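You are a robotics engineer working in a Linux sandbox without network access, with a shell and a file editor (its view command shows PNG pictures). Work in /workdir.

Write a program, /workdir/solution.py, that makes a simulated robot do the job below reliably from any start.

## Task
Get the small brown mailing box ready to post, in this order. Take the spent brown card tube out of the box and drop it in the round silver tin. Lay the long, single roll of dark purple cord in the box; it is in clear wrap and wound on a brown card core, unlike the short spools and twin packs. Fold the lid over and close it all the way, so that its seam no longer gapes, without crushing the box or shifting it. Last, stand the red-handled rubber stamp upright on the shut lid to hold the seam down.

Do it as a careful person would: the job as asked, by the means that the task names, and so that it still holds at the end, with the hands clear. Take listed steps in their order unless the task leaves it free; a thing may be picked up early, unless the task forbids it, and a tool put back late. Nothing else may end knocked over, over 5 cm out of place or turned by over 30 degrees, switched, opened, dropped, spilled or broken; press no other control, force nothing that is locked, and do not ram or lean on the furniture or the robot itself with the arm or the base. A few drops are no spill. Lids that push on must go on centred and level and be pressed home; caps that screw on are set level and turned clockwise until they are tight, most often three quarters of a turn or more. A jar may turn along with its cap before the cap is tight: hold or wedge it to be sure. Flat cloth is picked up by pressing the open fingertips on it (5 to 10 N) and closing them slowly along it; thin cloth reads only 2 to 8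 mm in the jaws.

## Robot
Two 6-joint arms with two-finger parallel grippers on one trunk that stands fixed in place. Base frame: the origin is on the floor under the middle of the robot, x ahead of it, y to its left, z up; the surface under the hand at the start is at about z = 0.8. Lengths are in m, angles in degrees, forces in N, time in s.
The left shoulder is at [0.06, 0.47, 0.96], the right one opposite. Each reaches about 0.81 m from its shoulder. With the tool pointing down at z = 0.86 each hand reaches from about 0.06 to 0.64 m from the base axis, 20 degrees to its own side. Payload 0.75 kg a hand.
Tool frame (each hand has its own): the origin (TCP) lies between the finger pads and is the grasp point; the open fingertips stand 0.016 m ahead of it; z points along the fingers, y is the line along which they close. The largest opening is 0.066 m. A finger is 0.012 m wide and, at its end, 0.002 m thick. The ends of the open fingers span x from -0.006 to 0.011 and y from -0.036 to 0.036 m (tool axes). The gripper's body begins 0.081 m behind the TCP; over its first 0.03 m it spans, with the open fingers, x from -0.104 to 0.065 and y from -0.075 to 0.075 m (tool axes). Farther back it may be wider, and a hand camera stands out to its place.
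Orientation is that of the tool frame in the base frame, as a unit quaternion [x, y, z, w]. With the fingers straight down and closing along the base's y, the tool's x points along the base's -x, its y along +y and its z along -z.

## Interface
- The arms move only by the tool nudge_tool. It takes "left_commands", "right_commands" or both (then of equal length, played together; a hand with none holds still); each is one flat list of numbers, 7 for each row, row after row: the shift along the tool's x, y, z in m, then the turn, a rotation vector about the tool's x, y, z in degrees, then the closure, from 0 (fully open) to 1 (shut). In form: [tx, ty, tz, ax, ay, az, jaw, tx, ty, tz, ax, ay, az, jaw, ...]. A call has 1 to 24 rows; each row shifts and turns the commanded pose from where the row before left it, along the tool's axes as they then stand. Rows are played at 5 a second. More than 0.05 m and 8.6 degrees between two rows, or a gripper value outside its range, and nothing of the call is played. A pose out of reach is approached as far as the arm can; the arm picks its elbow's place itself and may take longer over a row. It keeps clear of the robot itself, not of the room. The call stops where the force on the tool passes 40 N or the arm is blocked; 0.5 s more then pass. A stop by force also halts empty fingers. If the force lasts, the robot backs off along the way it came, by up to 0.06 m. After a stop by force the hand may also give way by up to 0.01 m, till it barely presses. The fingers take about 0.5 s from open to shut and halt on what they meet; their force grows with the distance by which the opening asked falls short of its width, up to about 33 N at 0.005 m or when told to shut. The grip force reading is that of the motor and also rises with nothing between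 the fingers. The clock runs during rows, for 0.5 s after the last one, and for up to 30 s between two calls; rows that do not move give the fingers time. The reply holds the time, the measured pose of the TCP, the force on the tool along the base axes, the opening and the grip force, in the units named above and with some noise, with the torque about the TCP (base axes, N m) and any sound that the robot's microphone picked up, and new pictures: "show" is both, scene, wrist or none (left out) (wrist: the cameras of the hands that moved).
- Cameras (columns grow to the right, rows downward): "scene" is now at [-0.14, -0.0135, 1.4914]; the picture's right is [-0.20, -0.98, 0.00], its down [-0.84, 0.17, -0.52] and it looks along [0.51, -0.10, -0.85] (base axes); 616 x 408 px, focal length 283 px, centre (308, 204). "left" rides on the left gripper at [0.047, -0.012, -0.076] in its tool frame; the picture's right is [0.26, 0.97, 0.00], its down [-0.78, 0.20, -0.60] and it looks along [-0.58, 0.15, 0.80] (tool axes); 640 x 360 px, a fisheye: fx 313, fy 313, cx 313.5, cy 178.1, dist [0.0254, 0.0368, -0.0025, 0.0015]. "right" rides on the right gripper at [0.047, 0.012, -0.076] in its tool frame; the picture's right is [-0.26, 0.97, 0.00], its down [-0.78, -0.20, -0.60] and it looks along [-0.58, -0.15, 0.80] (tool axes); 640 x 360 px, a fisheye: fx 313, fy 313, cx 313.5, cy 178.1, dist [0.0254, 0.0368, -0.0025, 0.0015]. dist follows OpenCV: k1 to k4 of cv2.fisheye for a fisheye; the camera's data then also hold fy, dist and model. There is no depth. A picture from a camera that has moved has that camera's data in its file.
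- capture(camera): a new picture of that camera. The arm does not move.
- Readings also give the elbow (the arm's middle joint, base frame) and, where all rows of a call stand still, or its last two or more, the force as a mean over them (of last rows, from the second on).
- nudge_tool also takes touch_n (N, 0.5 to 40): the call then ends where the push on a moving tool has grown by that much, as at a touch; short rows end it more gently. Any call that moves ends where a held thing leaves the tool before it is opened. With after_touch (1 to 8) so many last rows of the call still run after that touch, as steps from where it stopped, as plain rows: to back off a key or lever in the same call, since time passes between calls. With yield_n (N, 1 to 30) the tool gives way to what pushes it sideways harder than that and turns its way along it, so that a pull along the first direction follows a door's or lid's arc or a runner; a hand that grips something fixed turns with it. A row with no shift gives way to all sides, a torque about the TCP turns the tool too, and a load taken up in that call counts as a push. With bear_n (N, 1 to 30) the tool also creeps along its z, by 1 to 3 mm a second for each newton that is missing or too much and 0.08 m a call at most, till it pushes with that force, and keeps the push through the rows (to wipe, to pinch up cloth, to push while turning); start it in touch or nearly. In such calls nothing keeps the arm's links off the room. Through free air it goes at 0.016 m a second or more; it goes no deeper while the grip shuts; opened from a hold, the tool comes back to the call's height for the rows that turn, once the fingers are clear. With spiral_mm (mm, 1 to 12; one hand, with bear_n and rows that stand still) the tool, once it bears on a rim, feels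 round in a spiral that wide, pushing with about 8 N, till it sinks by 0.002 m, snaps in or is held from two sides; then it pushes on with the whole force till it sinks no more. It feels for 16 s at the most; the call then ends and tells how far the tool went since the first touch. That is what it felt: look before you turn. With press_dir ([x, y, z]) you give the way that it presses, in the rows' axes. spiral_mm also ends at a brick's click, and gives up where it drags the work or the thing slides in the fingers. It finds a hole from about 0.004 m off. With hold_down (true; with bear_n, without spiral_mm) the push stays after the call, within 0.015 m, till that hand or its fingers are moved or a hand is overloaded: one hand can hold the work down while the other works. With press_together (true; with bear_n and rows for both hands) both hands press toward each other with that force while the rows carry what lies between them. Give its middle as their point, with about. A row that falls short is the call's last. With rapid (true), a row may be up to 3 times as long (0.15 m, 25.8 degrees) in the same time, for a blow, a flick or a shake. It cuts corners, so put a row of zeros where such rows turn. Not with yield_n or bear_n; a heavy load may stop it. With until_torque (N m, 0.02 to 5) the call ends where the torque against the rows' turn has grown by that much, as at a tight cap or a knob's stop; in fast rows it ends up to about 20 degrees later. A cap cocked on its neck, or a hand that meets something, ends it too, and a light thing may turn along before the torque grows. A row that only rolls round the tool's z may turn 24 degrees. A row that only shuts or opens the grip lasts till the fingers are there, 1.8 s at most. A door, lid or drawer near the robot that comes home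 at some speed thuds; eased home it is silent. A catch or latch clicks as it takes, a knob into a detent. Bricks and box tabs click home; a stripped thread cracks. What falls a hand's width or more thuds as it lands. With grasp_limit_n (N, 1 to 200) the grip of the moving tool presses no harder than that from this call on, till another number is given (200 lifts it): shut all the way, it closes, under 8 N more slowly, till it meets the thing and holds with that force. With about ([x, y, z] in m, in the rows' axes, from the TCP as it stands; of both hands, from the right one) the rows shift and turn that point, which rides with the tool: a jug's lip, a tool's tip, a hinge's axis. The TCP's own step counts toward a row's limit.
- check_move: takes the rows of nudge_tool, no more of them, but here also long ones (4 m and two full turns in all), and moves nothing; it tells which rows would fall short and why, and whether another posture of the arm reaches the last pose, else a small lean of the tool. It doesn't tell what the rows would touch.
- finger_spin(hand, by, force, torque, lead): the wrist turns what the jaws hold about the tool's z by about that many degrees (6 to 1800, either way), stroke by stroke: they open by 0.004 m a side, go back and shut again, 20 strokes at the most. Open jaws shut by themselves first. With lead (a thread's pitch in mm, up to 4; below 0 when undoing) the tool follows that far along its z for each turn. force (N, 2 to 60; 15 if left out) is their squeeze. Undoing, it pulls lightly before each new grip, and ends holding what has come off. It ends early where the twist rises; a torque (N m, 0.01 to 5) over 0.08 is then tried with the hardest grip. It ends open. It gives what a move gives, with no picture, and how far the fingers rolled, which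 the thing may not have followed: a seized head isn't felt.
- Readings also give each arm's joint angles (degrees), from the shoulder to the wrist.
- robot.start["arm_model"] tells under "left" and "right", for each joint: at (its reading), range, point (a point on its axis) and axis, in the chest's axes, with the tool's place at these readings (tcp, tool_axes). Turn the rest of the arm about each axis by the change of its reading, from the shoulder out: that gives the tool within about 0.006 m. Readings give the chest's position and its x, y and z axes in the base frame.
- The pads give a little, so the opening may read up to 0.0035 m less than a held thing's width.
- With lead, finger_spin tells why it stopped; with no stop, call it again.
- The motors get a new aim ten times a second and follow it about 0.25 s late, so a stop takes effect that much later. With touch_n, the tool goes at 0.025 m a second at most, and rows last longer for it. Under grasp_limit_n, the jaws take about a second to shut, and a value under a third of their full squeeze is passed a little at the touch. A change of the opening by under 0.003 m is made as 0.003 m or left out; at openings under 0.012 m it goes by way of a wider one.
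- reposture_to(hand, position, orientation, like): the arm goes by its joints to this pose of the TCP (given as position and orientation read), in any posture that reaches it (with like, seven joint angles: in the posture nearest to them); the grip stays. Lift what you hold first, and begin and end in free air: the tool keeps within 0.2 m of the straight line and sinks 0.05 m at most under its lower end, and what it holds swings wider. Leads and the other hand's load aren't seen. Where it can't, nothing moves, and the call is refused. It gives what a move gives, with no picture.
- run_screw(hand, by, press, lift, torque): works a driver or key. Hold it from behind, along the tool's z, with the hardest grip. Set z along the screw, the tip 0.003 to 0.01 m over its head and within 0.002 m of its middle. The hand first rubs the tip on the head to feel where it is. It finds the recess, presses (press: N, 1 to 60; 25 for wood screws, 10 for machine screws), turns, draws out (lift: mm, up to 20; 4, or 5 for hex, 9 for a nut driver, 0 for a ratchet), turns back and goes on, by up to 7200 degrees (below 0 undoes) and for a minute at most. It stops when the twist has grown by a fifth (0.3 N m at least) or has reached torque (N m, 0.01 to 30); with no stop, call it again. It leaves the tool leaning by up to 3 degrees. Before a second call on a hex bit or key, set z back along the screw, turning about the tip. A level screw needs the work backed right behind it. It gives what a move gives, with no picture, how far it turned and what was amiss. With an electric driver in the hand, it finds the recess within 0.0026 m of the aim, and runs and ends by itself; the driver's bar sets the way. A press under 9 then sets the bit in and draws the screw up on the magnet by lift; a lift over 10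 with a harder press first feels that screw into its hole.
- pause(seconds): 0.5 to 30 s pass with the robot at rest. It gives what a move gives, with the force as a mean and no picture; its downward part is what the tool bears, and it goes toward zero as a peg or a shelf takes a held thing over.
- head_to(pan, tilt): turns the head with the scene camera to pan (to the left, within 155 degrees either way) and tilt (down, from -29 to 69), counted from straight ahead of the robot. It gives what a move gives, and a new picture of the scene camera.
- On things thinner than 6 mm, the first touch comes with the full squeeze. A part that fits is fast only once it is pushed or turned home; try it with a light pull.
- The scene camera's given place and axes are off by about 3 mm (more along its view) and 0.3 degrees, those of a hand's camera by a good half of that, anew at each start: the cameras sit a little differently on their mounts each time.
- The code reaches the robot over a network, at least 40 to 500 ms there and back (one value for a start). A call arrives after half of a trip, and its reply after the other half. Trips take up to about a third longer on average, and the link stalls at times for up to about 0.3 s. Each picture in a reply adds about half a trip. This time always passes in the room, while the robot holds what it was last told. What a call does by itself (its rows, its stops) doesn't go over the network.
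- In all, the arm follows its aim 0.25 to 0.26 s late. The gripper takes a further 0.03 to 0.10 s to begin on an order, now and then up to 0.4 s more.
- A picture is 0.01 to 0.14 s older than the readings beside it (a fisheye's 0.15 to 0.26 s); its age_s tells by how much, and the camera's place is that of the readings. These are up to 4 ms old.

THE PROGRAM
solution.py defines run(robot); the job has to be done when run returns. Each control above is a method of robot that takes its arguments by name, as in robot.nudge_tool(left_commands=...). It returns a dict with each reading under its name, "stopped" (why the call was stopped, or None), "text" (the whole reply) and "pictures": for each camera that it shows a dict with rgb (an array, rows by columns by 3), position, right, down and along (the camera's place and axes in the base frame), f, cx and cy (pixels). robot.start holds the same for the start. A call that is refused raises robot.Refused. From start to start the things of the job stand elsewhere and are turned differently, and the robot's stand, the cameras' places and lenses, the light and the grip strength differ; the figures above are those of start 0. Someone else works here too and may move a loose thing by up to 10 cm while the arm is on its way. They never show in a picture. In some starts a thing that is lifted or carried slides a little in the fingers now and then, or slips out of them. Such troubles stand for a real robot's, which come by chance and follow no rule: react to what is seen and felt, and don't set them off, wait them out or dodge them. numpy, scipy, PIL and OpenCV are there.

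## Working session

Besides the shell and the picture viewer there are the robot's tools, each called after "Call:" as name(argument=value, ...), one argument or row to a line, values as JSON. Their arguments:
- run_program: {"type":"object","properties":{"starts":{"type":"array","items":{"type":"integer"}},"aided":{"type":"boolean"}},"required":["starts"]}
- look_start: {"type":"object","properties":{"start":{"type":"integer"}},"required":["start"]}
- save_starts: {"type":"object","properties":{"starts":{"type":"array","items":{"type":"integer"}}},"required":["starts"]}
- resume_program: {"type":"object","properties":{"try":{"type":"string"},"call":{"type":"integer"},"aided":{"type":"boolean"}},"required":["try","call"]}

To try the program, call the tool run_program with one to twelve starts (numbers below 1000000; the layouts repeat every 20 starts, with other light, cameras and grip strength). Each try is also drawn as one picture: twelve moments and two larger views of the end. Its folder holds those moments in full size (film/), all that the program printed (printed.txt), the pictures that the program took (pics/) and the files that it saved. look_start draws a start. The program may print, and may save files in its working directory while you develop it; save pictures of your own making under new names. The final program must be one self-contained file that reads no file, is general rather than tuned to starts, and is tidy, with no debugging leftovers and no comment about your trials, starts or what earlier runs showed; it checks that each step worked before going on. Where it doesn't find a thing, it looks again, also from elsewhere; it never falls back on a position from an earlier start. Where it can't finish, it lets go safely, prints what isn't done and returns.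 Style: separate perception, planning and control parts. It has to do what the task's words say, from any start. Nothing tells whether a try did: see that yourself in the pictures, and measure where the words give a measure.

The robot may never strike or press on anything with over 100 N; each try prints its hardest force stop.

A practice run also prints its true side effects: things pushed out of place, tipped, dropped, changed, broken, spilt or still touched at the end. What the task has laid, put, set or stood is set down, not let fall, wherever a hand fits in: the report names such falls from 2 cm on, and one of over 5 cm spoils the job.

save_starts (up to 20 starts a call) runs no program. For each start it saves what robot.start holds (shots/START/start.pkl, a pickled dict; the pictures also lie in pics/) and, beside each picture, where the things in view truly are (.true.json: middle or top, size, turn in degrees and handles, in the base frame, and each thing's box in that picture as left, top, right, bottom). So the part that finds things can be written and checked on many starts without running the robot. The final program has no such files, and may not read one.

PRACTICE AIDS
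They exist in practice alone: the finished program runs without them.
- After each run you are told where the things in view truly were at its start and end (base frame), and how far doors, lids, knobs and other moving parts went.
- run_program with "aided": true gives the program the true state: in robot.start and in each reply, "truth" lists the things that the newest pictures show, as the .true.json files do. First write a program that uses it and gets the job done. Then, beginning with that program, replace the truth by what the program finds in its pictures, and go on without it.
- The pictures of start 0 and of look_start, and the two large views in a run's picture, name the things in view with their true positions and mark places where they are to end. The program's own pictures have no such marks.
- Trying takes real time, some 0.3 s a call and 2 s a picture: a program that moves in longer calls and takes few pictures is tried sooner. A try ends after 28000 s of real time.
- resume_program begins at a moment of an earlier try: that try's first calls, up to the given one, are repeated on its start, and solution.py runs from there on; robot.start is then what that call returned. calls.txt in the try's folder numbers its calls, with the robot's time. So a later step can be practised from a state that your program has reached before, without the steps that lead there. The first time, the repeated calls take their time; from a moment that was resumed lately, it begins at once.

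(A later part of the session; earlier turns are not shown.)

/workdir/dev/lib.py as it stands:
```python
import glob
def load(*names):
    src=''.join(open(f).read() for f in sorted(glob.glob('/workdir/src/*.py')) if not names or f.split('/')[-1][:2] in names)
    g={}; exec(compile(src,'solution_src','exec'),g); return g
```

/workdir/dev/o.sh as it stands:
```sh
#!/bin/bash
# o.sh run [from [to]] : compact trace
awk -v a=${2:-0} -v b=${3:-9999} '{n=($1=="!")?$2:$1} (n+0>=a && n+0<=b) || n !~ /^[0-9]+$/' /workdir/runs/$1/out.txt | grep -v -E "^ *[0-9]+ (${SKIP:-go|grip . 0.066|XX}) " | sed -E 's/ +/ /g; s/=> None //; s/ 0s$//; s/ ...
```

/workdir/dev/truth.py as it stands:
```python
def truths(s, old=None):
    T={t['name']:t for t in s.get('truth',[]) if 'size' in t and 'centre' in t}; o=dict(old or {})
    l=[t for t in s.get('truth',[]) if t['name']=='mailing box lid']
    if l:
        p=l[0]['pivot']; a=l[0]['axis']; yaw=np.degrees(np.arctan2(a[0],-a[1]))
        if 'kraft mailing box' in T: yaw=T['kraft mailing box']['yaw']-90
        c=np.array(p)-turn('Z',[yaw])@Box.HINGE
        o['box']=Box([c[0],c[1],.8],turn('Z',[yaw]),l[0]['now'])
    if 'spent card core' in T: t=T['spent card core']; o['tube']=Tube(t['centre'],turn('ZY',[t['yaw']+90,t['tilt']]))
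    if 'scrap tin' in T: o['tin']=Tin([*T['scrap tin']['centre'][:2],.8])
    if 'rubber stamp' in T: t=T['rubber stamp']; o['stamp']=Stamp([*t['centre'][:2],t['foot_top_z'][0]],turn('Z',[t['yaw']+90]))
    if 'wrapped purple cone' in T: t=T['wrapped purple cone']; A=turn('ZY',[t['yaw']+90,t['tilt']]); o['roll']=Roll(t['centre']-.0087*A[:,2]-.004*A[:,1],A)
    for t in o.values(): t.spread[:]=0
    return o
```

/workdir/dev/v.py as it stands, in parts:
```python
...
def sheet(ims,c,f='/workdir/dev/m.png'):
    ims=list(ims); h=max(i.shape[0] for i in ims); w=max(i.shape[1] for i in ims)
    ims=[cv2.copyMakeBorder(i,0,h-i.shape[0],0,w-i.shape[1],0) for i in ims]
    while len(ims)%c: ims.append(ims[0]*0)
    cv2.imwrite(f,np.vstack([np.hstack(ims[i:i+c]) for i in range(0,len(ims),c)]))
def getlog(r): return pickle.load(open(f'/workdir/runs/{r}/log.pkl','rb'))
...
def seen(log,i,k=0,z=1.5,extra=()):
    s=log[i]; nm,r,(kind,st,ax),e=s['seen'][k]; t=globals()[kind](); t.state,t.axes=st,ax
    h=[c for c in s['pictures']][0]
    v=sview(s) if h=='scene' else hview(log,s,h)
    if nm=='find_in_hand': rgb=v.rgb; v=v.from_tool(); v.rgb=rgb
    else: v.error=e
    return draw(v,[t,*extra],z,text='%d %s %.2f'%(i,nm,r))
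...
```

```bash
cd /workdir; sed -n 228,236p src/10_things.py; ls runs/024_start134 runs/024_start134/film; SKIP='go|grip|travel|settle|rise|bear_down|feel_floor|lower|find_in_hand' bash dev/o.sh 024_start134 20 200
```

```text
    def blocks(self, *left_out):
        return self.FIXTURES + [block for thing in self.others(*left_out) for block in thing.blocks()]

    def holder(self, point):
        """The kind of container that the point is in or close to, if any."""
        kind = max((Tin, Box), key=lambda kind: self[kind].inset(point))
        return kind if self[kind].inset(point) > -0.04 else None

    def admits(self, thing):
runs/024_start134:
calls.txt
film
film.png
log.pkl
out.txt
pics
printed.txt
solution.py

runs/024_start134/film:
00_0s.png
01_32s.png
02_66s.png
03_95s.png
04_122s.png
05_152s.png
06_171s.png
07_215s.png
08_271s.png
09_299s.png
10_372s.png
11_448s.png
 21 put R <30,10,0> => True 2s
 24 align => S(.79 Tin[.3978 -.2359 .8] z[0 0 1]) d[0 -0 3] e[-.1 -.5 .1 .8 -2.5 -1.5]
 24 find => S(.97 Tube[.3913 -.2372 .825] z[.01 -.01 1]) d[0 -0 -0] e[-.1 -.5 .1 .8 -2.6 -1.5] 5s
 28 find => S(.87 Box[.3931 .001] yaw .4 lid 111.6) 1s
 28 has_moved Box => False 1s
 28 align => S(.98 Box[.3932 .0008] yaw .1 lid 110.7) d[4 -2 2] e[.8 -.2 .4 -2.1 -1.5 -1] 1s
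 30 find => S(.69 Roll[.4277 .1671 .8151] z[1 .01 -0]) d[-0 -0 0] e[.8 -.2 .4 -2.1 -1.5 -1] 4s
 30 plan_move => T(11.1 L ([.426 .167 .82] <1,18,0>) -> ([.392 .002 .828] <-87,18,-8>) Box) 1s
 32 align => S(.96 Roll[.4281 .1672 .8151] z[1 .01 -0]) d[-2 -3 5] e[.5 -.8 .3 -2.7 -1.2 -1.4]
 37 pick L Roll ([.426 .167 .82] <1,18,0>) 0 => True
! 38 stopped in row 5 (L hand): the held thing L the tool; the commanded pose is now the measured one []
 41 find => S(.88 Box[.3931 .0009] yaw .4 lid 111.7) 1s
 41 has_moved Box => False 1s
 42 find => S(.87 Tin[.3975 -.2357 .8] z[0 0 1])
 42 has_moved Tin => False
 42 note_slip L 1s
 45 find => S(.77 Roll[.4442 .1754 .8148] z[-.84 .55 0]) d[0 -0 0] e[.8 -.3 .4 -2.1 -1.5 -1] 5s
 45 plan_move => T(9.5 L ([.443 .176 .82] <-33,18,0>) -> ([.392 .002 .828] <-87,18,-8>) Box) 1s
 47 align => S(.86 Roll[.4442 .1754 .8148] z[-.84 .54 0]) d[1 -3 3] e[.6 -.4 .3 -1.9 -1.9 -.5]
 52 pick L Roll ([.443 .176 .82] <-33,18,0>) 0 => True
 55 align => S(.00 Box[.3931 .0009] yaw .4 lid 110.7) d[-0 1 -2] e[.8 -.1 .5 -2 -1.4 -1]
 56 find => S(.87 Box[.3938 .0007] yaw .3 lid 111.7) 1s
 56 has_moved Box => False 1s
! 57 stopped in row 1 (L hand): the held thing L the tool; the commanded pose is now the measured one []
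 60 find => S(.92 Box[.3931 .0006] yaw .3 lid 111.7) 1s
 60 has_moved Box => False 1s
 61 find => S(.87 Tin[.3975 -.2357 .8] z[0 0 1])
 61 has_moved Tin => False
 61 note_slip L 1s
 64 align => S(.97 Box[.3931 .0014] yaw -.2 lid 112.5) d[-1 -1 2] e[.4 -.3 .2 -1.4 -1.4 -1.6]
 64 find => S(.84 Roll[.3814 .0065 .8191] z[.08 1 0]) d[-0 -0 0] e[.4 -.3 .2 -1.4 -1.4 -1.6] 8s
 64 plan_move => T(35.7 L ([.39 .027 .823] <86,-46,0>) -> ([.342 .226 .819] <0,-46,0>) None) 4s
 68 align => S(.86 Roll[.3813 .0072 .8191] z[.07 1 0]) d[-4 -4 -4] e[.1 .3 .3 -2.2 -1.7 -.5]
 73 pick L Roll ([.39 .027 .823] <86,-46,0>) 0 => False 1s
 76 align => S(.64 Box[.3928 .0019] yaw -1.9 lid 107.9) d[6 -11 4] e[.5 -.1 0 -1.9 -4.7 -2.7]
 77 find => S(.82 Box[.3847 .0284] yaw -3.1 lid 111.1) 1s
 77 has_moved Box => True 1s
 77 find => S(.90 Roll[.3732 .0283 .819] z[.13 .99 -0]) d[0 -0 0] e[.8 -.2 .4 -2.1 -1.5 -1] 8s
 77 plan_move => T(inf None None -> None Box) 1s
 77 plan_nudge => (L ([.378 -.027 .839] <-75,34,-24>) [0 .043 0]) 1s
 81 align => S(.65 Roll[.3731 .0286 .819] z[.13 .99 -0]) d[-0 -4 -0] e[.6 -0 .4 -2.9 -2.2 -1.2]
 85 nudge Roll => True 2s
 89 align => S(.92 Box[.3845 .0291] yaw -4.0 lid 112.8) d[2 -1 -1] e[.5 -.1 .3 -1 -1.7 -1.7]
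 89 find => S(.37 Roll[.374 .0532 .8342] z[.24 .86 .45]) d[0 0 0] e[.5 -.1 .3 -1 -1.7 -1.7] 7s
 91 find => S(.14 Roll[.5674 .1329 .8152] z[-.63 .77 0]) 3s
 92 find => S(.13 Roll[.5704 .1339 .8152] z[-.65 .76 -0]) 3s
 93 find => S(-.08 Roll[.5655 .1315 .8152] z[-.64 .77 -0]) 3s
 95 find => S(.22 Roll[.3656 .0265 .8231] z[.13 .99 -.04]) d[0 -0 1] e[.5 -.2 .2 -1 -1.8 -1.7] 7s
 97 find => S(-.07 Roll[.3788 -.0182 .8271] z[1 -.06 -0]) d[0 1 -0] e[.5 -0 .3 -.9 -1.7 -1.7] 9s
 99 find => S(.44 Roll[.357 .0709 .8432] z[-.25 .78 .58]) d[0 0 1] e[.5 -.1 .2 -1 -1.7 -1.7] 8s
 102 find => S(.24 Roll[.5605 .1315 .8152] z[-.69 .72 -0]) d[-0 0 -1] e[-.1 -.4 .1 .9 -2.6 -1.5] 6s
 104 find => S(.57 Roll[.3443 .0263 .8496] z[-.43 -.17 .89]) d[0 -0 -1] e[-.1 -.4 .2 .8 -2.6 -1.5] 8s
 107 align => S(.88 Box[.3845 .0297] yaw -3.7 lid 113.3) d[-1 -9 -2] e[-.1 .3 .1 -2 -2.8 -1.6]
 107 find => S(.35 Roll[.3712 .0693 .8403] z[.04 .8 .59]) d[0 -0 0] e[-.1 .2 .1 -2 -2.8 -1.6] 6s
 109 find => S(.49 Roll[.5287 .298 .8152] z[.07 1 0]) d[0 -0 1] e[-.1 .1 0 -2 -2.8 -1.6] 4s
 111 find => S(.70 Roll[.3662 .0252 .8192] z[.16 .99 0]) d[0 0 1] e[-0 .2 0 -2 -2.7 -1.6] 6s
 113 align => S(.80 Box[.3845 .0291] yaw -3.8 lid 113.8) d[-0 -6 1] e[.5 -.2 .1 -2.4 -2.5 -1.7]
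 113 find => S(.24 Roll[.3582 .0083 .8193] z[.33 .94 -0]) d[-0 0 -0] e[.5 -.2 .1 -2.4 -2.5 -1.7] 6s
 116 find => S(.01 Roll[.5631 -.039 .8152] z[-.88 .48 0]) d[-0 -0 -1] e[-.1 -.4 .1 .8 -2.5 -1.5] 6s
 118 find => S(.15 Roll[.519 -.0254 .8153] z[.09 1 0]) d[-0 -1 -0] e[-.1 -.4 .1 .8 -2.4 -1.5] 7s
 121 find => S(-.02 Roll[.3672 .1207 .8152] z[1 -.07 0]) d[0 -0 0] e[.4 -.3 .1 -2.4 -2.5 -1.7] 4s
 123 find => S(.18 Roll[.5486 .2788 .8152] z[-.58 .81 0]) d[0 -0 0] e[.4 -.3 .1 -2.4 -2.5 -1.6] 2s
 125 find => S(-.07 Roll[.4033 -.1707 .8152] z[.82 .57 -0]) d[-0 -0 -0] e[-.1 -.4 .1 .8 -2.5 -1.5] 5s
 127 find => S(-.11 Roll[.1925 -.2864 .8152] z[.12 .99 -0]) d[0 0 0] e[-.1 -.5 .1 .8 -2.5 -1.5] 4s
Stopped: the roll of cord is nowhere to be seen.
Not done: lay the roll of cord in the box; close the lid; stand the stamp on the lid.
```

```bash
cd /workdir; cat dev/v.py; cat dev/rf.py; cat dev/trace.py dev/rec.py
```

```text
import sys,pickle,time; sys.path.insert(0,'/workdir/dev')
from lib import load; globals().update(load()); exec(open('/workdir/dev/truth.py').read())
np.set_printoptions(suppress=True,linewidth=200)
def reading(s,h): return np.array(s[h+'_position']),Rotation.from_quat(s[h+'_orientation']).as_matrix()
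def hview(log,s,h,offsets=np.zeros(6)):
    v=HandView(s['pictures'][h],Kinematics(log[0],h),reading(s,h),np.array(offsets,float),s[h+'_width']); v.rgb=s['pictures'][h]['rgb']; return v
def draw(v,things,z=1.5,pts=(),text=''):
    im=cv2.resize(v.rgb[...,::-1],None,fx=z,fy=z,interpolation=cv2.INTER_CUBIC)
    dot=lambda q,c,r=3: cv2.circle(im,tuple(np.round(((q.clip(-999,9999)+.5)*z-.5)*4).astype(int)),r,c,-1,cv2.LINE_AA,2)
    for t in things:
        o=Outline(v,t,2 if v.fisheye is None else 4); sh=v.sees(o.pixels)
        for q,s_ in zip(o.pixels,sh): dot(q,(0,255,0) if s_ else (0,0,255))
    for p in pts: dot(v.project(np.array(p)),(0,255,255),10)
    cv2.putText(im,text,(4,16),0,.55,(0,255,255),2)
    return im
def sheet(ims,c,f='/workdir/dev/m.png'):
    ims=list(ims); h=max(i.shape[0] for i in ims); w=max(i.shape[1] for i in ims)
    ims=[cv2.copyMakeBorder(i,0,h-i.shape[0],0,w-i.shape[1],0) for i in ims]
    while len(ims)%c: ims.append(ims[0]*0)
    cv2.imwrite(f,np.vstack([np.hstack(ims[i:i+c]) for i in range(0,len(ims),c)]))
def getlog(r): return pickle.load(open(f'/workdir/runs/{r}/log.pkl','rb'))
def calib(v,things,reach=36):
    best=None
    for roll in range(-8,9,4):
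        v.error=np.r_[0.,0,0,0,0,roll]; v.spread=np.array([1.5,1.5,2,2,2,2.])
        sc=slide_onto(v,things[0],reach,priors_of(v,things[:1]))
        if best is None or sc>best[0]: best=(sc,v.error.copy())
    v.error=best[1]; pr=priors_of(v,things); pr[:6]=0; v.spread=np.array([1.5,1.5,2,2,2,4.])
    refine(v,things[:1],pr[:13],(10,8,5)); return refine(v,things,pr)
def sview(s):
    v=View(s['pictures']['scene']); v.rgb=s['pictures']['scene']['rgb']; return v
def alltruth(log,upto=None):
    T={}
    for s in log[::-1]: T=truths(s,T)
    if upto is not None:
        for s in log[:upto+1]: T=truths(s,T)
    return T
SCENES=[('006_start0',3),('006_start1',3),('006_start2',3),('006_start5',3),('011_start3',4),('011_start8',4),('011_start17',4)]
KIND=dict(box=Box,tin=Tin,roll=Roll,stamp=Stamp,tube=Tube)
def benchof(T): return Bench({KIND[k]:t for k,t in T.items()})
def cal(log,c,h):
    v=hview(log,log[c],h); v.spread=np.array([1.5,1.5,2,2,2,4.]); return align(v,benchof(alltruth(log,c)),Box,.03,(-8,-4,0,4,8)).error
def seen(log,i,k=0,z=1.5,extra=()):
    s=log[i]; nm,r,(kind,st,ax),e=s['seen'][k]; t=globals()[kind](); t.state,t.axes=st,ax
    h=[c for c in s['pictures']][0]
    v=sview(s) if h=='scene' else hview(log,s,h)
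    if nm=='find_in_hand': rgb=v.rgb; v=v.from_tool(); v.rgb=rgb
    else: v.error=e
    return draw(v,[t,*extra],z,text='%d %s %.2f'%(i,nm,r))
def ang(x): return '<%d,%d,%d>'%tuple(np.round(Rotation.from_matrix(x@np.diag([-1.,1,-1])).as_euler('ZYX',degrees=True)*[1,-1,1]))
def rowsof(log,i,h):
    p=reading(log[i-1],h); out=[]
    for r in np.reshape(log[i]['call'][1][h+'_commands'],(-1,7)): p=(p[0]+p[1]@r[:3],p[1]@rotation(r[3:6])); out.append(p)
    return out
from v import *
def refind(log,i,k=-1,verbose=True):
    s=log[i]; things,kind,centre,reach,err,spread=s['finds'][k]
    B=Bench()
    for n,st,ax in things:
        t=globals()[n](); t.state,t.axes=st.copy(),ax; B[globals()[n]]=t
    h=list(s['pictures'])[0]; v=sview(s) if h=='scene' else hview(log,s,h,err); v.spread=spread
    t0=time.time(); g=find(v,B,globals()[kind],centre,reach)
    if verbose: print(i,kind,'%.2f'%g.rating,g.thing and g.thing.middle().round(3),g.thing and g.thing.pose()[1][:,2].round(2),'%.0fs'%(time.time()-t0))
    if g.error is not None: v.error=g.error
    return v,g
if __name__=='__main__':
    log=getlog(sys.argv[1]); ims=[]
    for i in sys.argv[2:]:
        v,g=refind(log,int(i)); ims.append(draw(v,[g.thing],1,text='%s %.2f'%(i,g.rating)))
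    sheet(ims,2)


def _trace():
    import time
    def fmt(x):
        if isinstance(x, Sighting): return 'S(%.2f %s)' % (x.rating, fmt(x.thing))
        if isinstance(x, Transfer): return 'T(%.1f %s %s -> %s %s)' % (x.cost, x.arm and x.arm.side, fmt(x.grasp), fmt(x.release), fmt(x.goal.landmark))
        if isinstance(x, Box): return 'Box%s yaw %.1f lid %.1f' % (x.state[:2].round(4), rotation_vector(x.pose()[1])[2], x.angle)
        if isinstance(x, Thing): return '%s%s z%s' % (type(x).__name__, x.pose()[0].round(4), x.pose()[1][:, 2].round(2))
        if isinstance(x, type): return x.__name__
        if isinstance(x, Arm): return x.side
        if isinstance(x, np.ndarray) and x.shape == (3, 3):
            a = Rotation.from_matrix(x @ np.diag([-1., 1, -1])).as_euler('ZYX', degrees=True); return '<%d,%d,%d>' % tuple(np.round(a * [1, -1, 1]))
        if isinstance(x, np.ndarray): return str(x.round(3))
        if isinstance(x, Goal): return ''
        if isinstance(x, tuple): return '(' + ' '.join(fmt(y) for y in x) + ')'
        if isinstance(x, (float, np.floating)): return '%.3f' % x
        return str(x) if isinstance(x, (bool, np.bool_, int, str, type(None))) else ''
    def wrap(owner, name, args=True):
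        f = owner[name] if isinstance(owner, dict) else getattr(owner, name)
        def g(*a, **k):
            if name == 'find': before = ([(k.__name__, x.state.copy(), x.axes) for k, x in a[1].items()], a[2].__name__, a[3], a[4], a[0].error.copy(), a[0].spread)
            t = time.process_time(); r = f(*a, **k); extra = ''
            if name in ('find', 'align') and r.error is not None and isinstance(a[0], HandView): extra = ' d%s e%s' % (((a[0].tool(r.error)[0] - a[0].tool()[0]) * 1e3).round(0), r.error.round(1))
            if name in ('find', 'align', 'find_in_hand'): REC.log[-1].setdefault('seen', []).append((name, r.rating, r.thing and (type(r.thing).__name__, r.thing.state, r.thing.axes), r.error))
            if name == 'find': REC.log[-1].setdefault('finds', []).append(before)
            if isinstance(a[0], Arm) and not isinstance(owner, dict): extra = ' at %s w%.3f F%s' % (a[0].pose()[0].round(4), a[0].width(), np.round(a[0].reply[a[0].side + '_force']))
            print(' %3d %s %s => %s%s %.0fs' % (len(REC.log) - 1, name, ' '.join(filter(None, map(fmt, a))) if args else '', fmt(r), extra, time.process_time() - t)); return r
        if isinstance(owner, dict): owner[name] = g
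        else: setattr(owner, name, g)
    for n in ('find', 'align'): wrap(globals(), n, False)
    for n in ('find_in_hand',): wrap(globals(), n)
    for n in ('plan_move', 'plan_nudge'): wrap(globals(), n, False)
    for n in ('settle', 'bear_down', 'grip', 'rise', 'feel_floor', 'go'): wrap(Arm, n)
    for n in ('travel', 'pick', 'put', 'lower', 'note_slip', 'has_moved', 'put_aside', 'nudge', 'tip_over'): wrap(Job, n)
    play = Arm.play
    def p(self, rows, **o):
        n = len(REC.log)
        try: return play(self, rows, **o)
        finally:
            s = REC.log[n]; snd = [l for l in s['text'].splitlines() if 'sound' in l.lower() or 'hear' in l.lower()]
            if s['stopped'] or snd: print('! %d %s %s' % (n, s['stopped'], snd))
    Arm.play = p
_trace()


class _Recorder:
    def __init__(self, robot):
        self._r = robot; self.start = robot.start; self.Refused = robot.Refused; self.log = []
        self._add('start', {}, robot.start)
    def _add(self, name, kw, s):
        d = {k: v for k, v in s.items() if k not in ('pictures',)}
        d['pictures'] = {c: dict(p) for c, p in s.get('pictures', {}).items()}
        d['call'] = (name, kw); self.log.append(d)
    def __getattr__(self, name):
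        f = getattr(self._r, name)
        def g(**kw):
            assert len(self.log) < 330, 'too many calls'
            s = f(**kw); self._add(name, kw, s); return s
        return g
_run = run
def run(robot):
    import pickle, traceback
    np.set_printoptions(suppress=True, linewidth=200)
    r = _Recorder(robot); globals()['REC'] = r
    import io, contextlib
    buf = io.StringIO(); tb = None
    with contextlib.redirect_stdout(buf):
        try: _run(r)
        except Exception: tb = traceback.format_exc()
    open('out.txt', 'w').write(buf.getvalue() + (tb or ''))
    print('\n'.join(l[:200] for l in buf.getvalue().splitlines() if not l.startswith(('left', 'right', ' ', '#')))[-900:])
    if tb: print(tb[-500:])
    pickle.dump(r.log, open('log.pkl', 'wb'))
```

```bash
cd /workdir/dev; cat > t1.py <<'E'
from v import *
log=getlog('024_start134')
ims=[]
for i,k in ((55,0),(64,1),(68,0),(77,-1),(89,1),(95,0),(99,0),(107,1),(113,1)):
    try: ims.append(seen(log,i,k,1))
    except Exception as e: print(i,e)
sheet(ims,3)
for i in (37,38,52,53,54,55,57,58,69,70,71,72,73): print(i,log[i]['call'][0],log[i]['left_width'],log[i]['left_finger_force'],log[i]['left_position'],log[i]['stopped'],log[i]['left_force'])
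E
python3 t1.py
```

```text
55 cannot unpack non-iterable NoneType object
37 nudge_tool 0.0438 9.9 [0.4314, 0.166, 0.8454] None [-1.5, 1.0, -10.5]
38 nudge_tool 0.0258 0.0 [0.4289, 0.1748, 0.856] stopped in row 5 (left hand): the held thing left the tool; the commanded pose is now the measured one [3.2, -2.6, 0.5]
52 nudge_tool 0.0406 9.7 [0.4428, 0.1761, 0.8452] None [-2.0, 1.5, -9.9]
53 nudge_tool 0.0406 10.0 [0.4416, 0.176, 0.847] None [-16.0, 8.8, -0.1]
54 nudge_tool 0.0406 9.5 [0.4096, 0.0028, 0.8855] None [-16.9, 18.1, -2.2]
55 nudge_tool 0.0406 9.7 [0.4098, 0.0025, 0.8854] None [-4.8, 6.9, 1.3]
57 nudge_tool 0.0107 0.1 [0.4043, 0.0029, 0.8856] stopped in row 1 (left hand): the held thing left the tool; the commanded pose is now the measured one [9.5, -9.5, 1.8]
58 pause 0.0 10.5 [0.4043, 0.0028, 0.8855] None [5.8, -5.1, 1.7]
69 nudge_tool 0.0539 0.0 [0.3853, 0.0454, 0.8418] None [-9.9, 9.7, 5.0]
70 nudge_tool 0.0536 0.1 [0.3875, 0.0268, 0.8346] None [-10.0, 13.3, 12.6]
71 nudge_tool 0.0536 0.0 [0.3877, 0.0258, 0.8343] None [-10.0, 13.0, 17.9]
72 nudge_tool 0.0534 0.1 [0.3877, 0.0254, 0.8339] None [-6.1, 7.8, 20.0]
73 nudge_tool 0.0539 0.1 [0.3792, 0.0601, 0.834] None [11.8, -10.5, -8.3]
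```

View /workdir/dev/m.png

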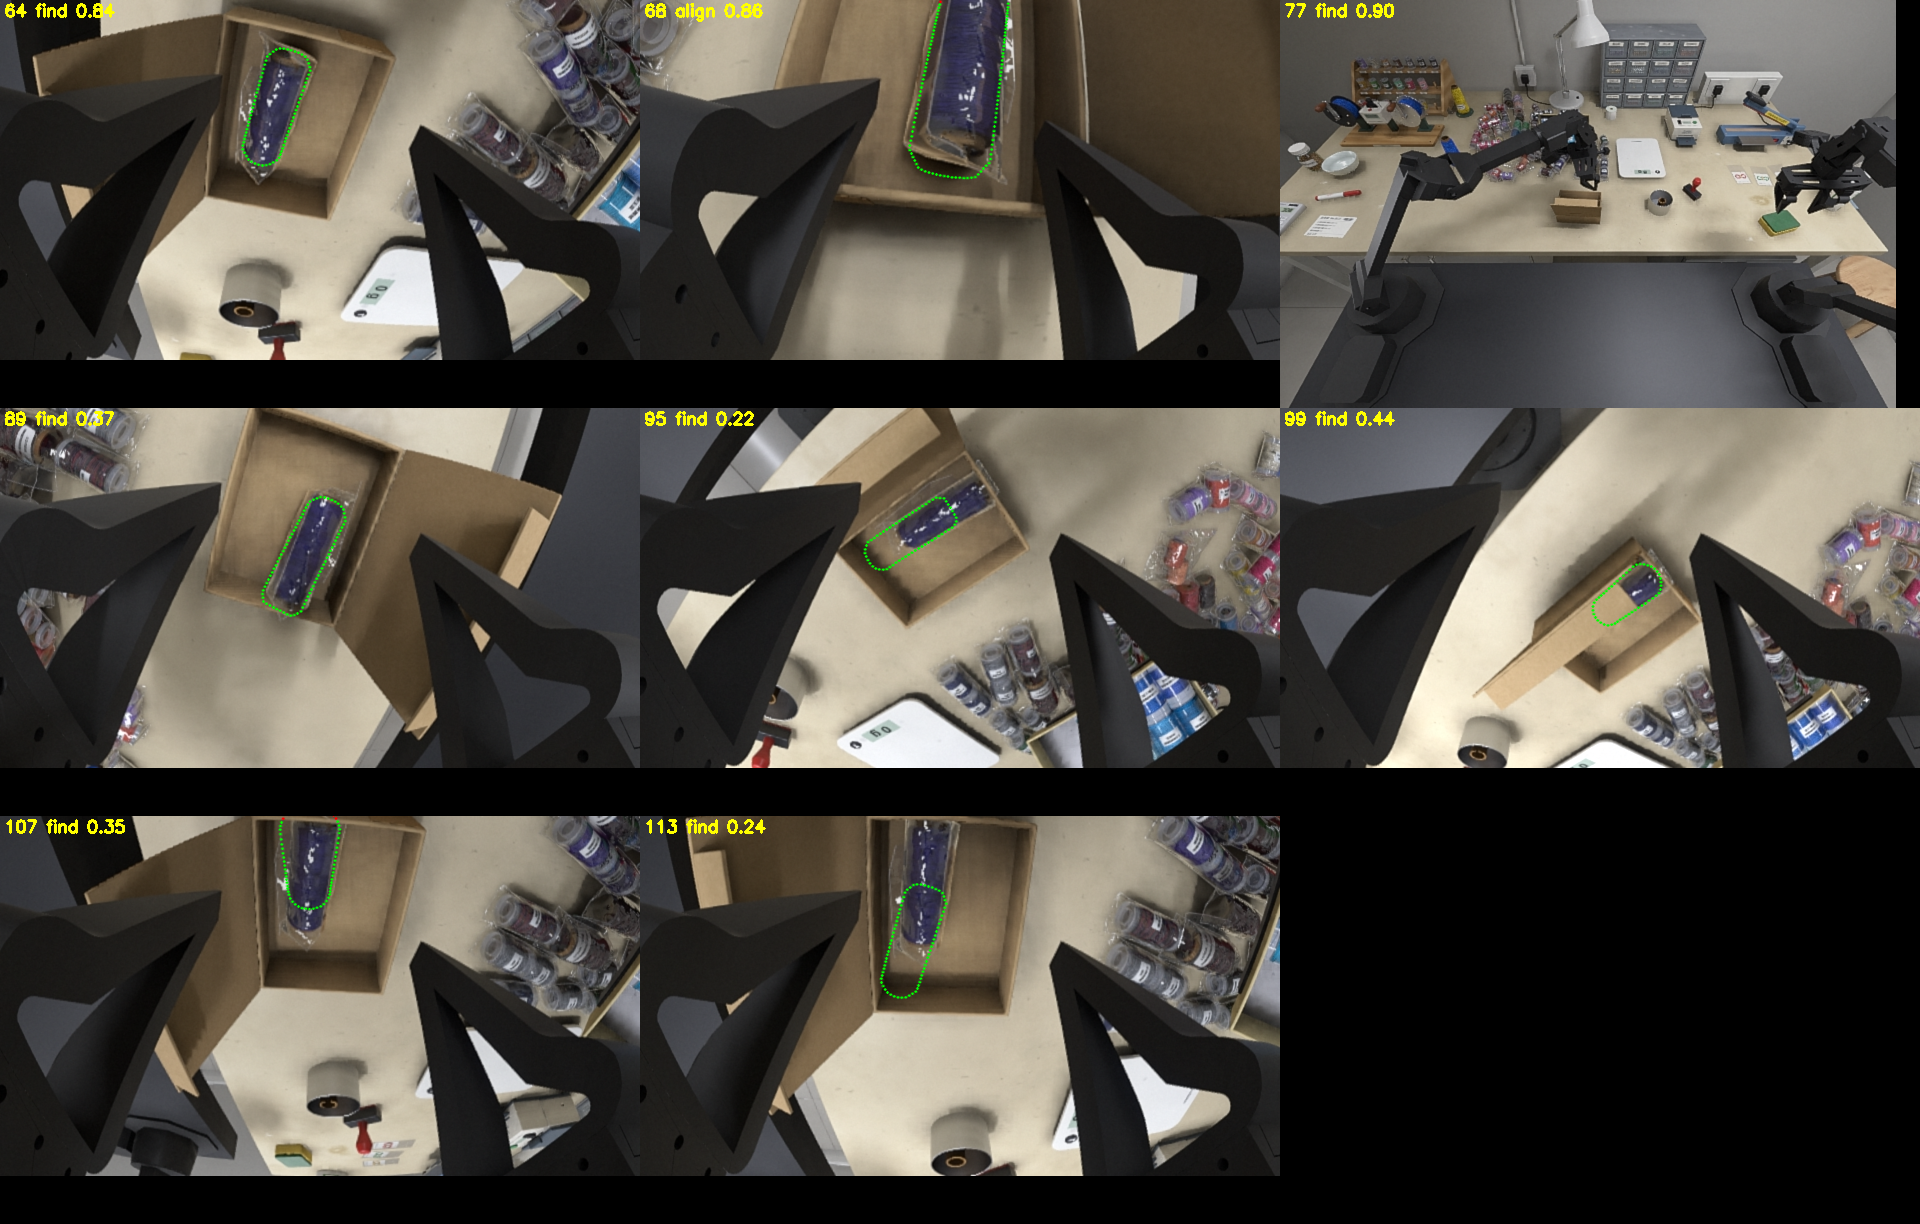

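```bash
cd /workdir; grep -l "held thing" runs/*/out.txt | tr '\n' ' '; echo; grep -h "SQUEEZE, WIDTH" runs/0{06,11,17,19,23,24}*start*/solution.py | sort | uniq -c;  SKIP='go|grip|travel|settle|rise|bear_down|feel_floor|lower|find_in_hand|has_moved' bash dev/o.sh 024_start133 28 400 | grep -v "find => S(.* Tin" | sed -E 's/ e\[[^]]*\]//; s/ [0-9]+s$//' | head -120
```

```text
runs/014_start30/out.txt runs/017_start25/out.txt runs/017_start30/out.txt runs/019_start106/out.txt runs/019_start109/out.txt runs/022_start62/out.txt runs/023_start120/out.txt runs/024_start133/out.txt runs/024_start134/out.txt 
     16     OPENING, SQUEEZE, WIDTH, WIDTHS = 0.038, 6.0, 0.023, (0.012, 0.03)
     22     OPENINGS, SQUEEZE, WIDTH, WIDTHS = (0.048, 0.038), 6.0, 0.023, (0.012, 0.03)
     22     OPENINGS, SQUEEZE, WIDTH, WIDTHS, SLACK = (0.066, 0.054), 12.0, 0.043, (0.02, 0.052), 0.007
     22     OPENINGS, SQUEEZE, WIDTH, WIDTHS, SLACK, LEAN = (0.066, 0.05), 20.0, 0.026, (0.008, 0.033), 0.032, 15
     16     SQUEEZE, WIDTH, WIDTHS, SLACK = 12.0, 0.043, (0.02, 0.052), 0.007
     16     SQUEEZE, WIDTH, WIDTHS, SLACK, LEAN = 20.0, 0.026, (0.008, 0.033), 0.032, 15
 30 find => S(.94 Box[.3788 -.0037] yaw .2 lid 111.5)
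 30 align => S(.94 Box[.3794 -.0035] yaw -.7 lid 110.0) d[-7 6 -2]
 32 find => S(.76 Roll[.4261 .171 .815] z[1 0 -0]) d[0 -0 0]
 32 plan_move => T(11.7 L ([.425 .171 .82] <0,18,0>) -> ([.378 -.002 .828] <-87,18,-8>) Box)
 34 align => S(.94 Roll[.4263 .171 .815] z[1 -0 -0]) d[-2 -2 2]
 39 pick L Roll ([.425 .171 .82] <0,18,0>) 0 => True
! 40 stopped in row 8 (L hand): the held thing L the tool; the commanded pose is now the measured one []
 43 find => S(.94 Box[.3788 -.0037] yaw .1 lid 111.5)
 44 note_slip L
 47 find => S(.88 Roll[.4046 .1838 .815] z[-.95 .3 0]) d[0 -0 0]
 47 plan_move => T(11.1 L ([.403 .184 .82] <-17,18,0>) -> ([.378 -.002 .828] <-87,18,-8>) Box)
 49 align => S(.76 Roll[.4049 .1839 .815] z[-.95 .3 0]) d[-3 -2 1]
 54 pick L Roll ([.403 .184 .82] <-17,18,0>) 0 => True
 61 put L <-17,19,0> => True
 61 put_aside L
 65 tip_over L
 67 find => S(.89 Roll[.4004 .2008 .8148] z[-.99 .13 0]) d[0 -0 0]
 67 plan_move => T(11.5 L ([.399 .201 .82] <-8,18,0>) -> ([.378 -.002 .828] <-87,18,-8>) Box)
 69 align => S(.77 Roll[.4009 .201 .8148] z[-.99 .14 0]) d[-4 -4 2]
 74 pick L Roll ([.399 .201 .82] <-8,18,0>) 0 => True
 81 put L <-9,19,0> => True
 81 put_aside L
 85 tip_over L
 87 find => S(.87 Roll[.4055 .2186 .8147] z[-.96 .28 0]) d[0 -0 0]
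 87 plan_move => T(11.0 L ([.404 .219 .819] <-17,18,0>) -> ([.378 -.002 .828] <-87,18,-8>) Box)
 89 align => S(.85 Roll[.4058 .2188 .8147] z[-.96 .29 0]) d[-3 -3 2]
 94 pick L Roll ([.404 .219 .819] <-17,18,0>) 0 => True
 100 put L <-17,19,1> => True
 100 put_aside L
 104 tip_over L
 106 find => S(.88 Roll[.4252 .2451 .8147] z[-.97 .22 0]) d[0 -0 0]
 106 plan_move => T(11.0 L ([.424 .245 .819] <-13,18,0>) -> ([.378 -.002 .828] <-87,18,-8>) Box)
 108 align => S(.79 Roll[.4257 .2452 .8147] z[-.97 .23 0]) d[-3 -3 2]
 115 pick L Roll ([.424 .245 .819] <-13,18,0>) 0 => True
 122 put L <-14,19,1> => True
 122 put_aside L
 126 tip_over L
 128 find => S(.81 Roll[.4223 .2703 .8149] z[-.97 .23 0]) d[0 -0 0]
 128 plan_move => T(10.9 L ([.421 .271 .82] <-13,18,0>) -> ([.378 -.002 .828] <-87,18,-8>) Box)
 130 align => S(.75 Roll[.4225 .2705 .8149] z[-.97 .23 0]) d[-2 -2 2]
 136 pick L Roll ([.421 .271 .82] <-13,18,0>) 0 => True
 142 put L <-13,19,0> => True
 142 put_aside L
 146 tip_over L
 148 find => S(.78 Roll[.4298 .3036 .8148] z[-.95 .3 0]) d[0 -0 0]
 148 plan_move => T(10.4 L ([.428 .304 .82] <-17,18,0>) -> ([.378 -.002 .828] <-87,18,-8>) Box)
 150 align => S(.85 Roll[.4302 .3038 .8148] z[-.96 .29 0]) d[-2 -4 2]
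 155 pick L Roll ([.428 .304 .82] <-17,18,0>) 0 => True
 159 align => S(.00 Box[.379 -.0032] yaw -.5 lid 110.1) d[7 -4 2]
 160 find => S(.97 Box[.3796 -.0036] yaw .1 lid 111.2)
 170 align => S(.03 Box[.3795 -.003] yaw .6 lid 96.4) d[-8 -11 4]
 171 find => S(.94 Box[.3798 -.0049] yaw -.2 lid 111.2)
 181 align => S(.03 Box[.3795 -.0032] yaw .4 lid 111.6) d[-7 -8 3]
 182 find => S(.97 Box[.38 -.0058] yaw -.3 lid 111.3)
 192 align => S(.04 Box[.3795 -.0032] yaw .2 lid 101.1) d[-7 -7 3]
 193 find => S(.96 Box[.3801 -.0061] yaw -.1 lid 111.4)
 203 align => S(.05 Box[.3795 -.0031] yaw .5 lid 99.3) d[-8 -10 4]
 204 find => S(.90 Box[.3804 -.0073] yaw -.4 lid 111.6)
 204 put L <-87,18,-8> => False
 204 put L <-88,21,-6> => False
 242 put L <-88,21,-6> => False
 254 put L <-94,18,-6> => True
 254 put_aside L
 257 find => S(.69 Roll[.3117 -.1714 .8152] z[-.24 .97 0]) d[-0 0 -0]
 257 plan_move => T(11.6 R ([.312 -.173 .82] <104,18,0>) -> ([.372 -.009 .83] <85,17,16>) Box)
 262 align => S(.90 Roll[.3116 -.1716 .8152] z[-.24 .97 0]) d[2 3 2]
! 267 stopped in row 4 (R hand): the held thing L the tool; the commanded pose is now the measured one []
 270 find => S(.90 Box[.3616 -.0132] yaw -15.1 lid 115.1)
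 273 note_slip R
 276 find => S(.91 Roll[.3155 -.1815 .8148] z[-.19 .98 -0]) d[0 0 0]
 276 plan_move => T(9.0 R ([.316 -.182 .82] <101,10,0>) -> ([.355 -.012 .83] <72,10,16>) Box)
 278 align => S(.92 Roll[.3156 -.1811 .8148] z[-.19 .98 -0]) d[-1 -4 2]
 283 pick R Roll ([.316 -.182 .82] <101,10,0>) 0 => True
 285 align => S(.17 Box[.3619 -.0133] yaw -14.6 lid 110.0) d[-5 3 -2]
 286 find => S(.86 Box[.3624 -.0133] yaw -15.5 lid 115.5)
 292 put R <72,10,16> => True
 295 align => S(.96 Box[.362 -.0128] yaw -14.9 lid 115.5) d[-0 -0 -0]
 295 find => S(.73 Roll[.3392 -.0111 .819] z[.09 1 0]) d[0 0 0]
! 300 None ['heard: thud']
 306 find => S(.98 Box[.3624 -.015] yaw -16.4 lid -.3)
 306 align => S(.99 Box[.3616 -.0131] yaw -15.3 lid -.4) d[-3 -3 -0]
 307 find => S(.99 Box[.3624 -.0149] yaw -16.4 lid -.2)
 310 find => S(.79 Stamp[.3293 -.3569 .7992] z[-.01 0 1]) d[1 0 1]
 310 plan_move => T(.7 R ([.329 -.357 .862] <30,18,0>) -> ([.378 -.018 .905] <60,18,0>) Box)
 312 align => S(.87 Stamp[.3304 -.3573 .7992] z[-.01 0 1]) d[-2 1 1]
 316 pick R Stamp ([.329 -.357 .862] <30,18,0>) 0 => True
 319 align => S(.55 Box[.3618 -.0134] yaw -14.8 lid -.5) d[-4 3 -2]
 323 put R <60,18,0> => True
 326 align => S(.96 Box[.3617 -.0133] yaw -14.7 lid -.2) d[-1 2 0]
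 326 find => S(.96 Stamp[.3799 -.0166 .8439] z[.01 -0 1]) d[0 0 0]
The box is ready to post.
```

```bash
cd /workdir; SKIP='travel|find_in_hand|has_moved|find|align' bash dev/o.sh 024_start133 50 75 | sed -E 's/ [0-9]+s$//'; grep "grip left 0 12\|grip right 0 12" runs/024_start133/out.txt;  SKIP='travel|find_in_hand|has_moved|find|align' bash dev/o.sh 024_start133 155 172 | sed -E 's/ [0-9]+s$//'
```

```text
 50 go L ([.396 .187 .844] <-17,18,0>) .006 => True at [.3958 .1861 .8448] w.066 F[-11 9 4]
 50 settle L ([.396 .187 .844] <-17,18,0>) => True at [.3958 .1861 .8448] w.066 F[-11 9 4]
 51 go L ([.403 .184 .828] <-17,18,0>) => True at [.4044 .1835 .8288] w.066 F[-10 8 4]
 52 bear_down L .022 3 at [.4072 .1811 .8217] w.066 F[-6 4 7]
 52 feel_floor L .800 => True at [.4072 .1811 .8185] w.066 F[-6 4 7]
 53 grip L 0 12.000 at [.4077 .1812 .8186] w.030 F[2 -2 6]
 54 rise L .025 => True at [.4087 .1808 .845] w.030 F[0 0 -9]
 54 pick L Roll ([.403 .184 .82] <-17,18,0>) 0 => True
 56 settle L ([.404 .184 .845] <-12,19,0>) .005 => True at [.404 .1858 .8437] w.030 F[12 -9 -8]
 57 go L ([.404 .184 .833] <-12,19,0>) .006 => True at [.404 .1842 .8349] w.030 F[1 -0 8]
 58 go L ([.404 .184 .833] <-12,19,0>) .006 => True at [.403 .1836 .8325] w.030 F[-6 7 5]
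 58 settle L ([.404 .184 .833] <-12,19,0>) => True at [.403 .1836 .8325] w.030 F[-6 7 5]
 59 bear_down L .021 3 at [.4038 .1815 .8277] w.030 F[-2 3 8]
 59 lower L ([.404 .184 .819] <-12,19,0>) => True
 60 grip L .050 at [.4038 .1815 .8278] w.050 F[3 -3 2]
 61 rise L .040 [0 0 1] => True at [.4034 .1804 .8663] w.050 F[-1 2 -10]
 61 put L <-17,19,0> => True
 61 put_aside L
 62 grip L .066 at [.4031 .1796 .8675] w.066 F[2 -1 -8]
 63 go L ([.403 .18 .843] <-12,19,-1>) .006 => True at [.4034 .179 .8439] w.066 F[2 -2 6]
 63 settle L ([.403 .18 .843] <-12,19,-1>) => True at [.4034 .179 .8439] w.066 F[2 -2 6]
 65 rise L .040 => True at [.4124 .2241 .883] w.066 F[-0 1 -10]
 65 tip_over L
 66 grip L .066 at [.4043 .2272 .9237] w.066 F[-14 12 -3]
 67 plan_move => T(11.5 L ([.399 .201 .82] <-8,18,0>) -> ([.378 -.002 .828] <-87,18,-8>) Box)
 67 grip L .066 at [.4043 .2271 .9239] w.066 F[-13 10 -3]
 68 settle L ([.387 .203 .858] <-8,18,0>) .004 => True at [.3878 .2023 .8573] w.066 F[11 -11 -4]
 70 go L ([.391 .202 .843] <-8,18,0>) .006 => True at [.3909 .2017 .8429] w.066 F[0 -1 6]
 70 settle L ([.391 .202 .843] <-8,18,0>) => True at [.3909 .2017 .8429] w.066 F[0 -1 6]
 71 go L ([.399 .201 .828] <-8,18,0>) => True at [.3996 .2002 .8279] w.066 F[-11 8 4]
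 72 bear_down L .022 3 at [.4022 .1982 .8223] w.065 F[-8 6 7]
 72 feel_floor L .800 => True at [.4022 .1982 .8184] w.065 F[-8 6 7]
 73 grip L 0 12.000 at [.4026 .1977 .8181] w.030 F[-3 0 6]
 74 rise L .025 => True at [.4043 .1953 .8423] w.030 F[-2 1 -11]
 74 pick L Roll ([.399 .201 .82] <-8,18,0>) 0 => True
The box is ready to post.
  38 grip left 0 12.000 => None at [0.4263 0.1686 0.8186] w0.044 F[-3.  2.  8.] 0s
  53 grip left 0 12.000 => None at [0.4077 0.1812 0.8186] w0.030 F[ 2. -2.  6.] 0s
  73 grip left 0 12.000 => None at [0.4026 0.1977 0.8181] w0.030 F[-3.  0.  6.] 0s
  93 grip left 0 12.000 => None at [0.4082 0.2163 0.8182] w0.030 F[-3.  0.  4.] 0s
 114 grip left 0 12.000 => None at [0.4278 0.2437 0.8179] w0.030 F[-4.  1.  6.] 0s
 135 grip left 0 12.000 => None at [0.4271 0.2685 0.8185] w0.030 F[-3.  2.  3.] 0s
 154 grip left 0 12.000 => None at [0.4326 0.3026 0.8188] w0.040 F[-9.  2.  1.] 0s
 266 grip right 0 12.000 => None at [ 0.314  -0.171   0.8181] w0.044 F[-5. -7.  7.] 0s
 282 grip right 0 12.000 => None at [ 0.309  -0.182   0.8173] w0.045 F[-5. -3.  8.] 0s
 155 rise L .025 => True at [.4355 .2998 .8459] w.040 F[-2 -1 -11]
 155 pick L Roll ([.428 .304 .82] <-17,18,0>) 0 => True
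 161 go L ([.396 -.006 .887] <-87,18,-8>) .006 => True at [.406 -.012 .8975] w.040 F[22 -24 -0]
 162 go L ([.396 -.006 .887] <-87,18,-8>) .006 => True at [.4037 -.0138 .9034] w.040 F[22 -24 -0]
 163 go L ([.396 -.006 .887] <-87,18,-8>) .006 => True at [.4033 -.0127 .905] w.040 F[-7 7 0]
 163 settle L ([.396 -.006 .887] <-87,18,-8>) .005 => True at [.4033 -.0127 .905] w.040 F[-7 7 0]
 164 go L ([.392 -.006 .875] <-87,18,-8>) .006 => True at [.3995 -.0172 .8892] w.040 F[4 -4 7]
 165 go L ([.392 -.006 .875] <-87,18,-8>) .006 => True at [.3992 -.016 .8902] w.040 F[17 -20 -4]
 166 go L ([.392 -.006 .875] <-87,18,-8>) .006 => True at [.3996 -.0161 .893] w.040 F[19 -21 -2]
 166 settle L ([.392 -.006 .875] <-87,18,-8>) => True at [.3996 -.0161 .893] w.040 F[19 -21 -2]
 167 go L ([.378 -.006 .828] <-87,18,-8>) .005 => True at [.3916 -.019 .8527] w.036 F[12 -12 14]
 168 go L ([.396 -.006 .887] <-87,18,-8>) => True at [.4028 -.0143 .9009] w.031 F[-3 2 -8]
 168 lower L ([.378 -.006 .828] <-87,18,-8>) => False
 172 go L ([.396 -.006 .887] <-87,18,-8>) .006 => True at [.4021 -.014 .9014] w.031 F[12 -15 -4]
The box is ready to post.
```

```bash
cd /workdir/dev; cat > t1.py <<'E'
from v import *
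log=getlog('024_start133')
ims=[]
for i in range(30,205):
    s=log[i]
    if 'left' in s['pictures']:
        im=s['pictures']['left']['rgb'][...,::-1].copy(); cv2.putText(im,str(i),(4,16),0,.55,(0,255,255),2); ims.append((i,im))
print([i for i,_ in ims])
sheet([im for i,im in ims if i in (34,49,69,89,108,130,150,159,170)],3)
E
python3 t1.py
```

```text
[32, 34, 47, 49, 56, 67, 69, 76, 87, 89, 96, 106, 108, 117, 128, 130, 138, 148, 150, 159, 170, 181, 192, 203]
```

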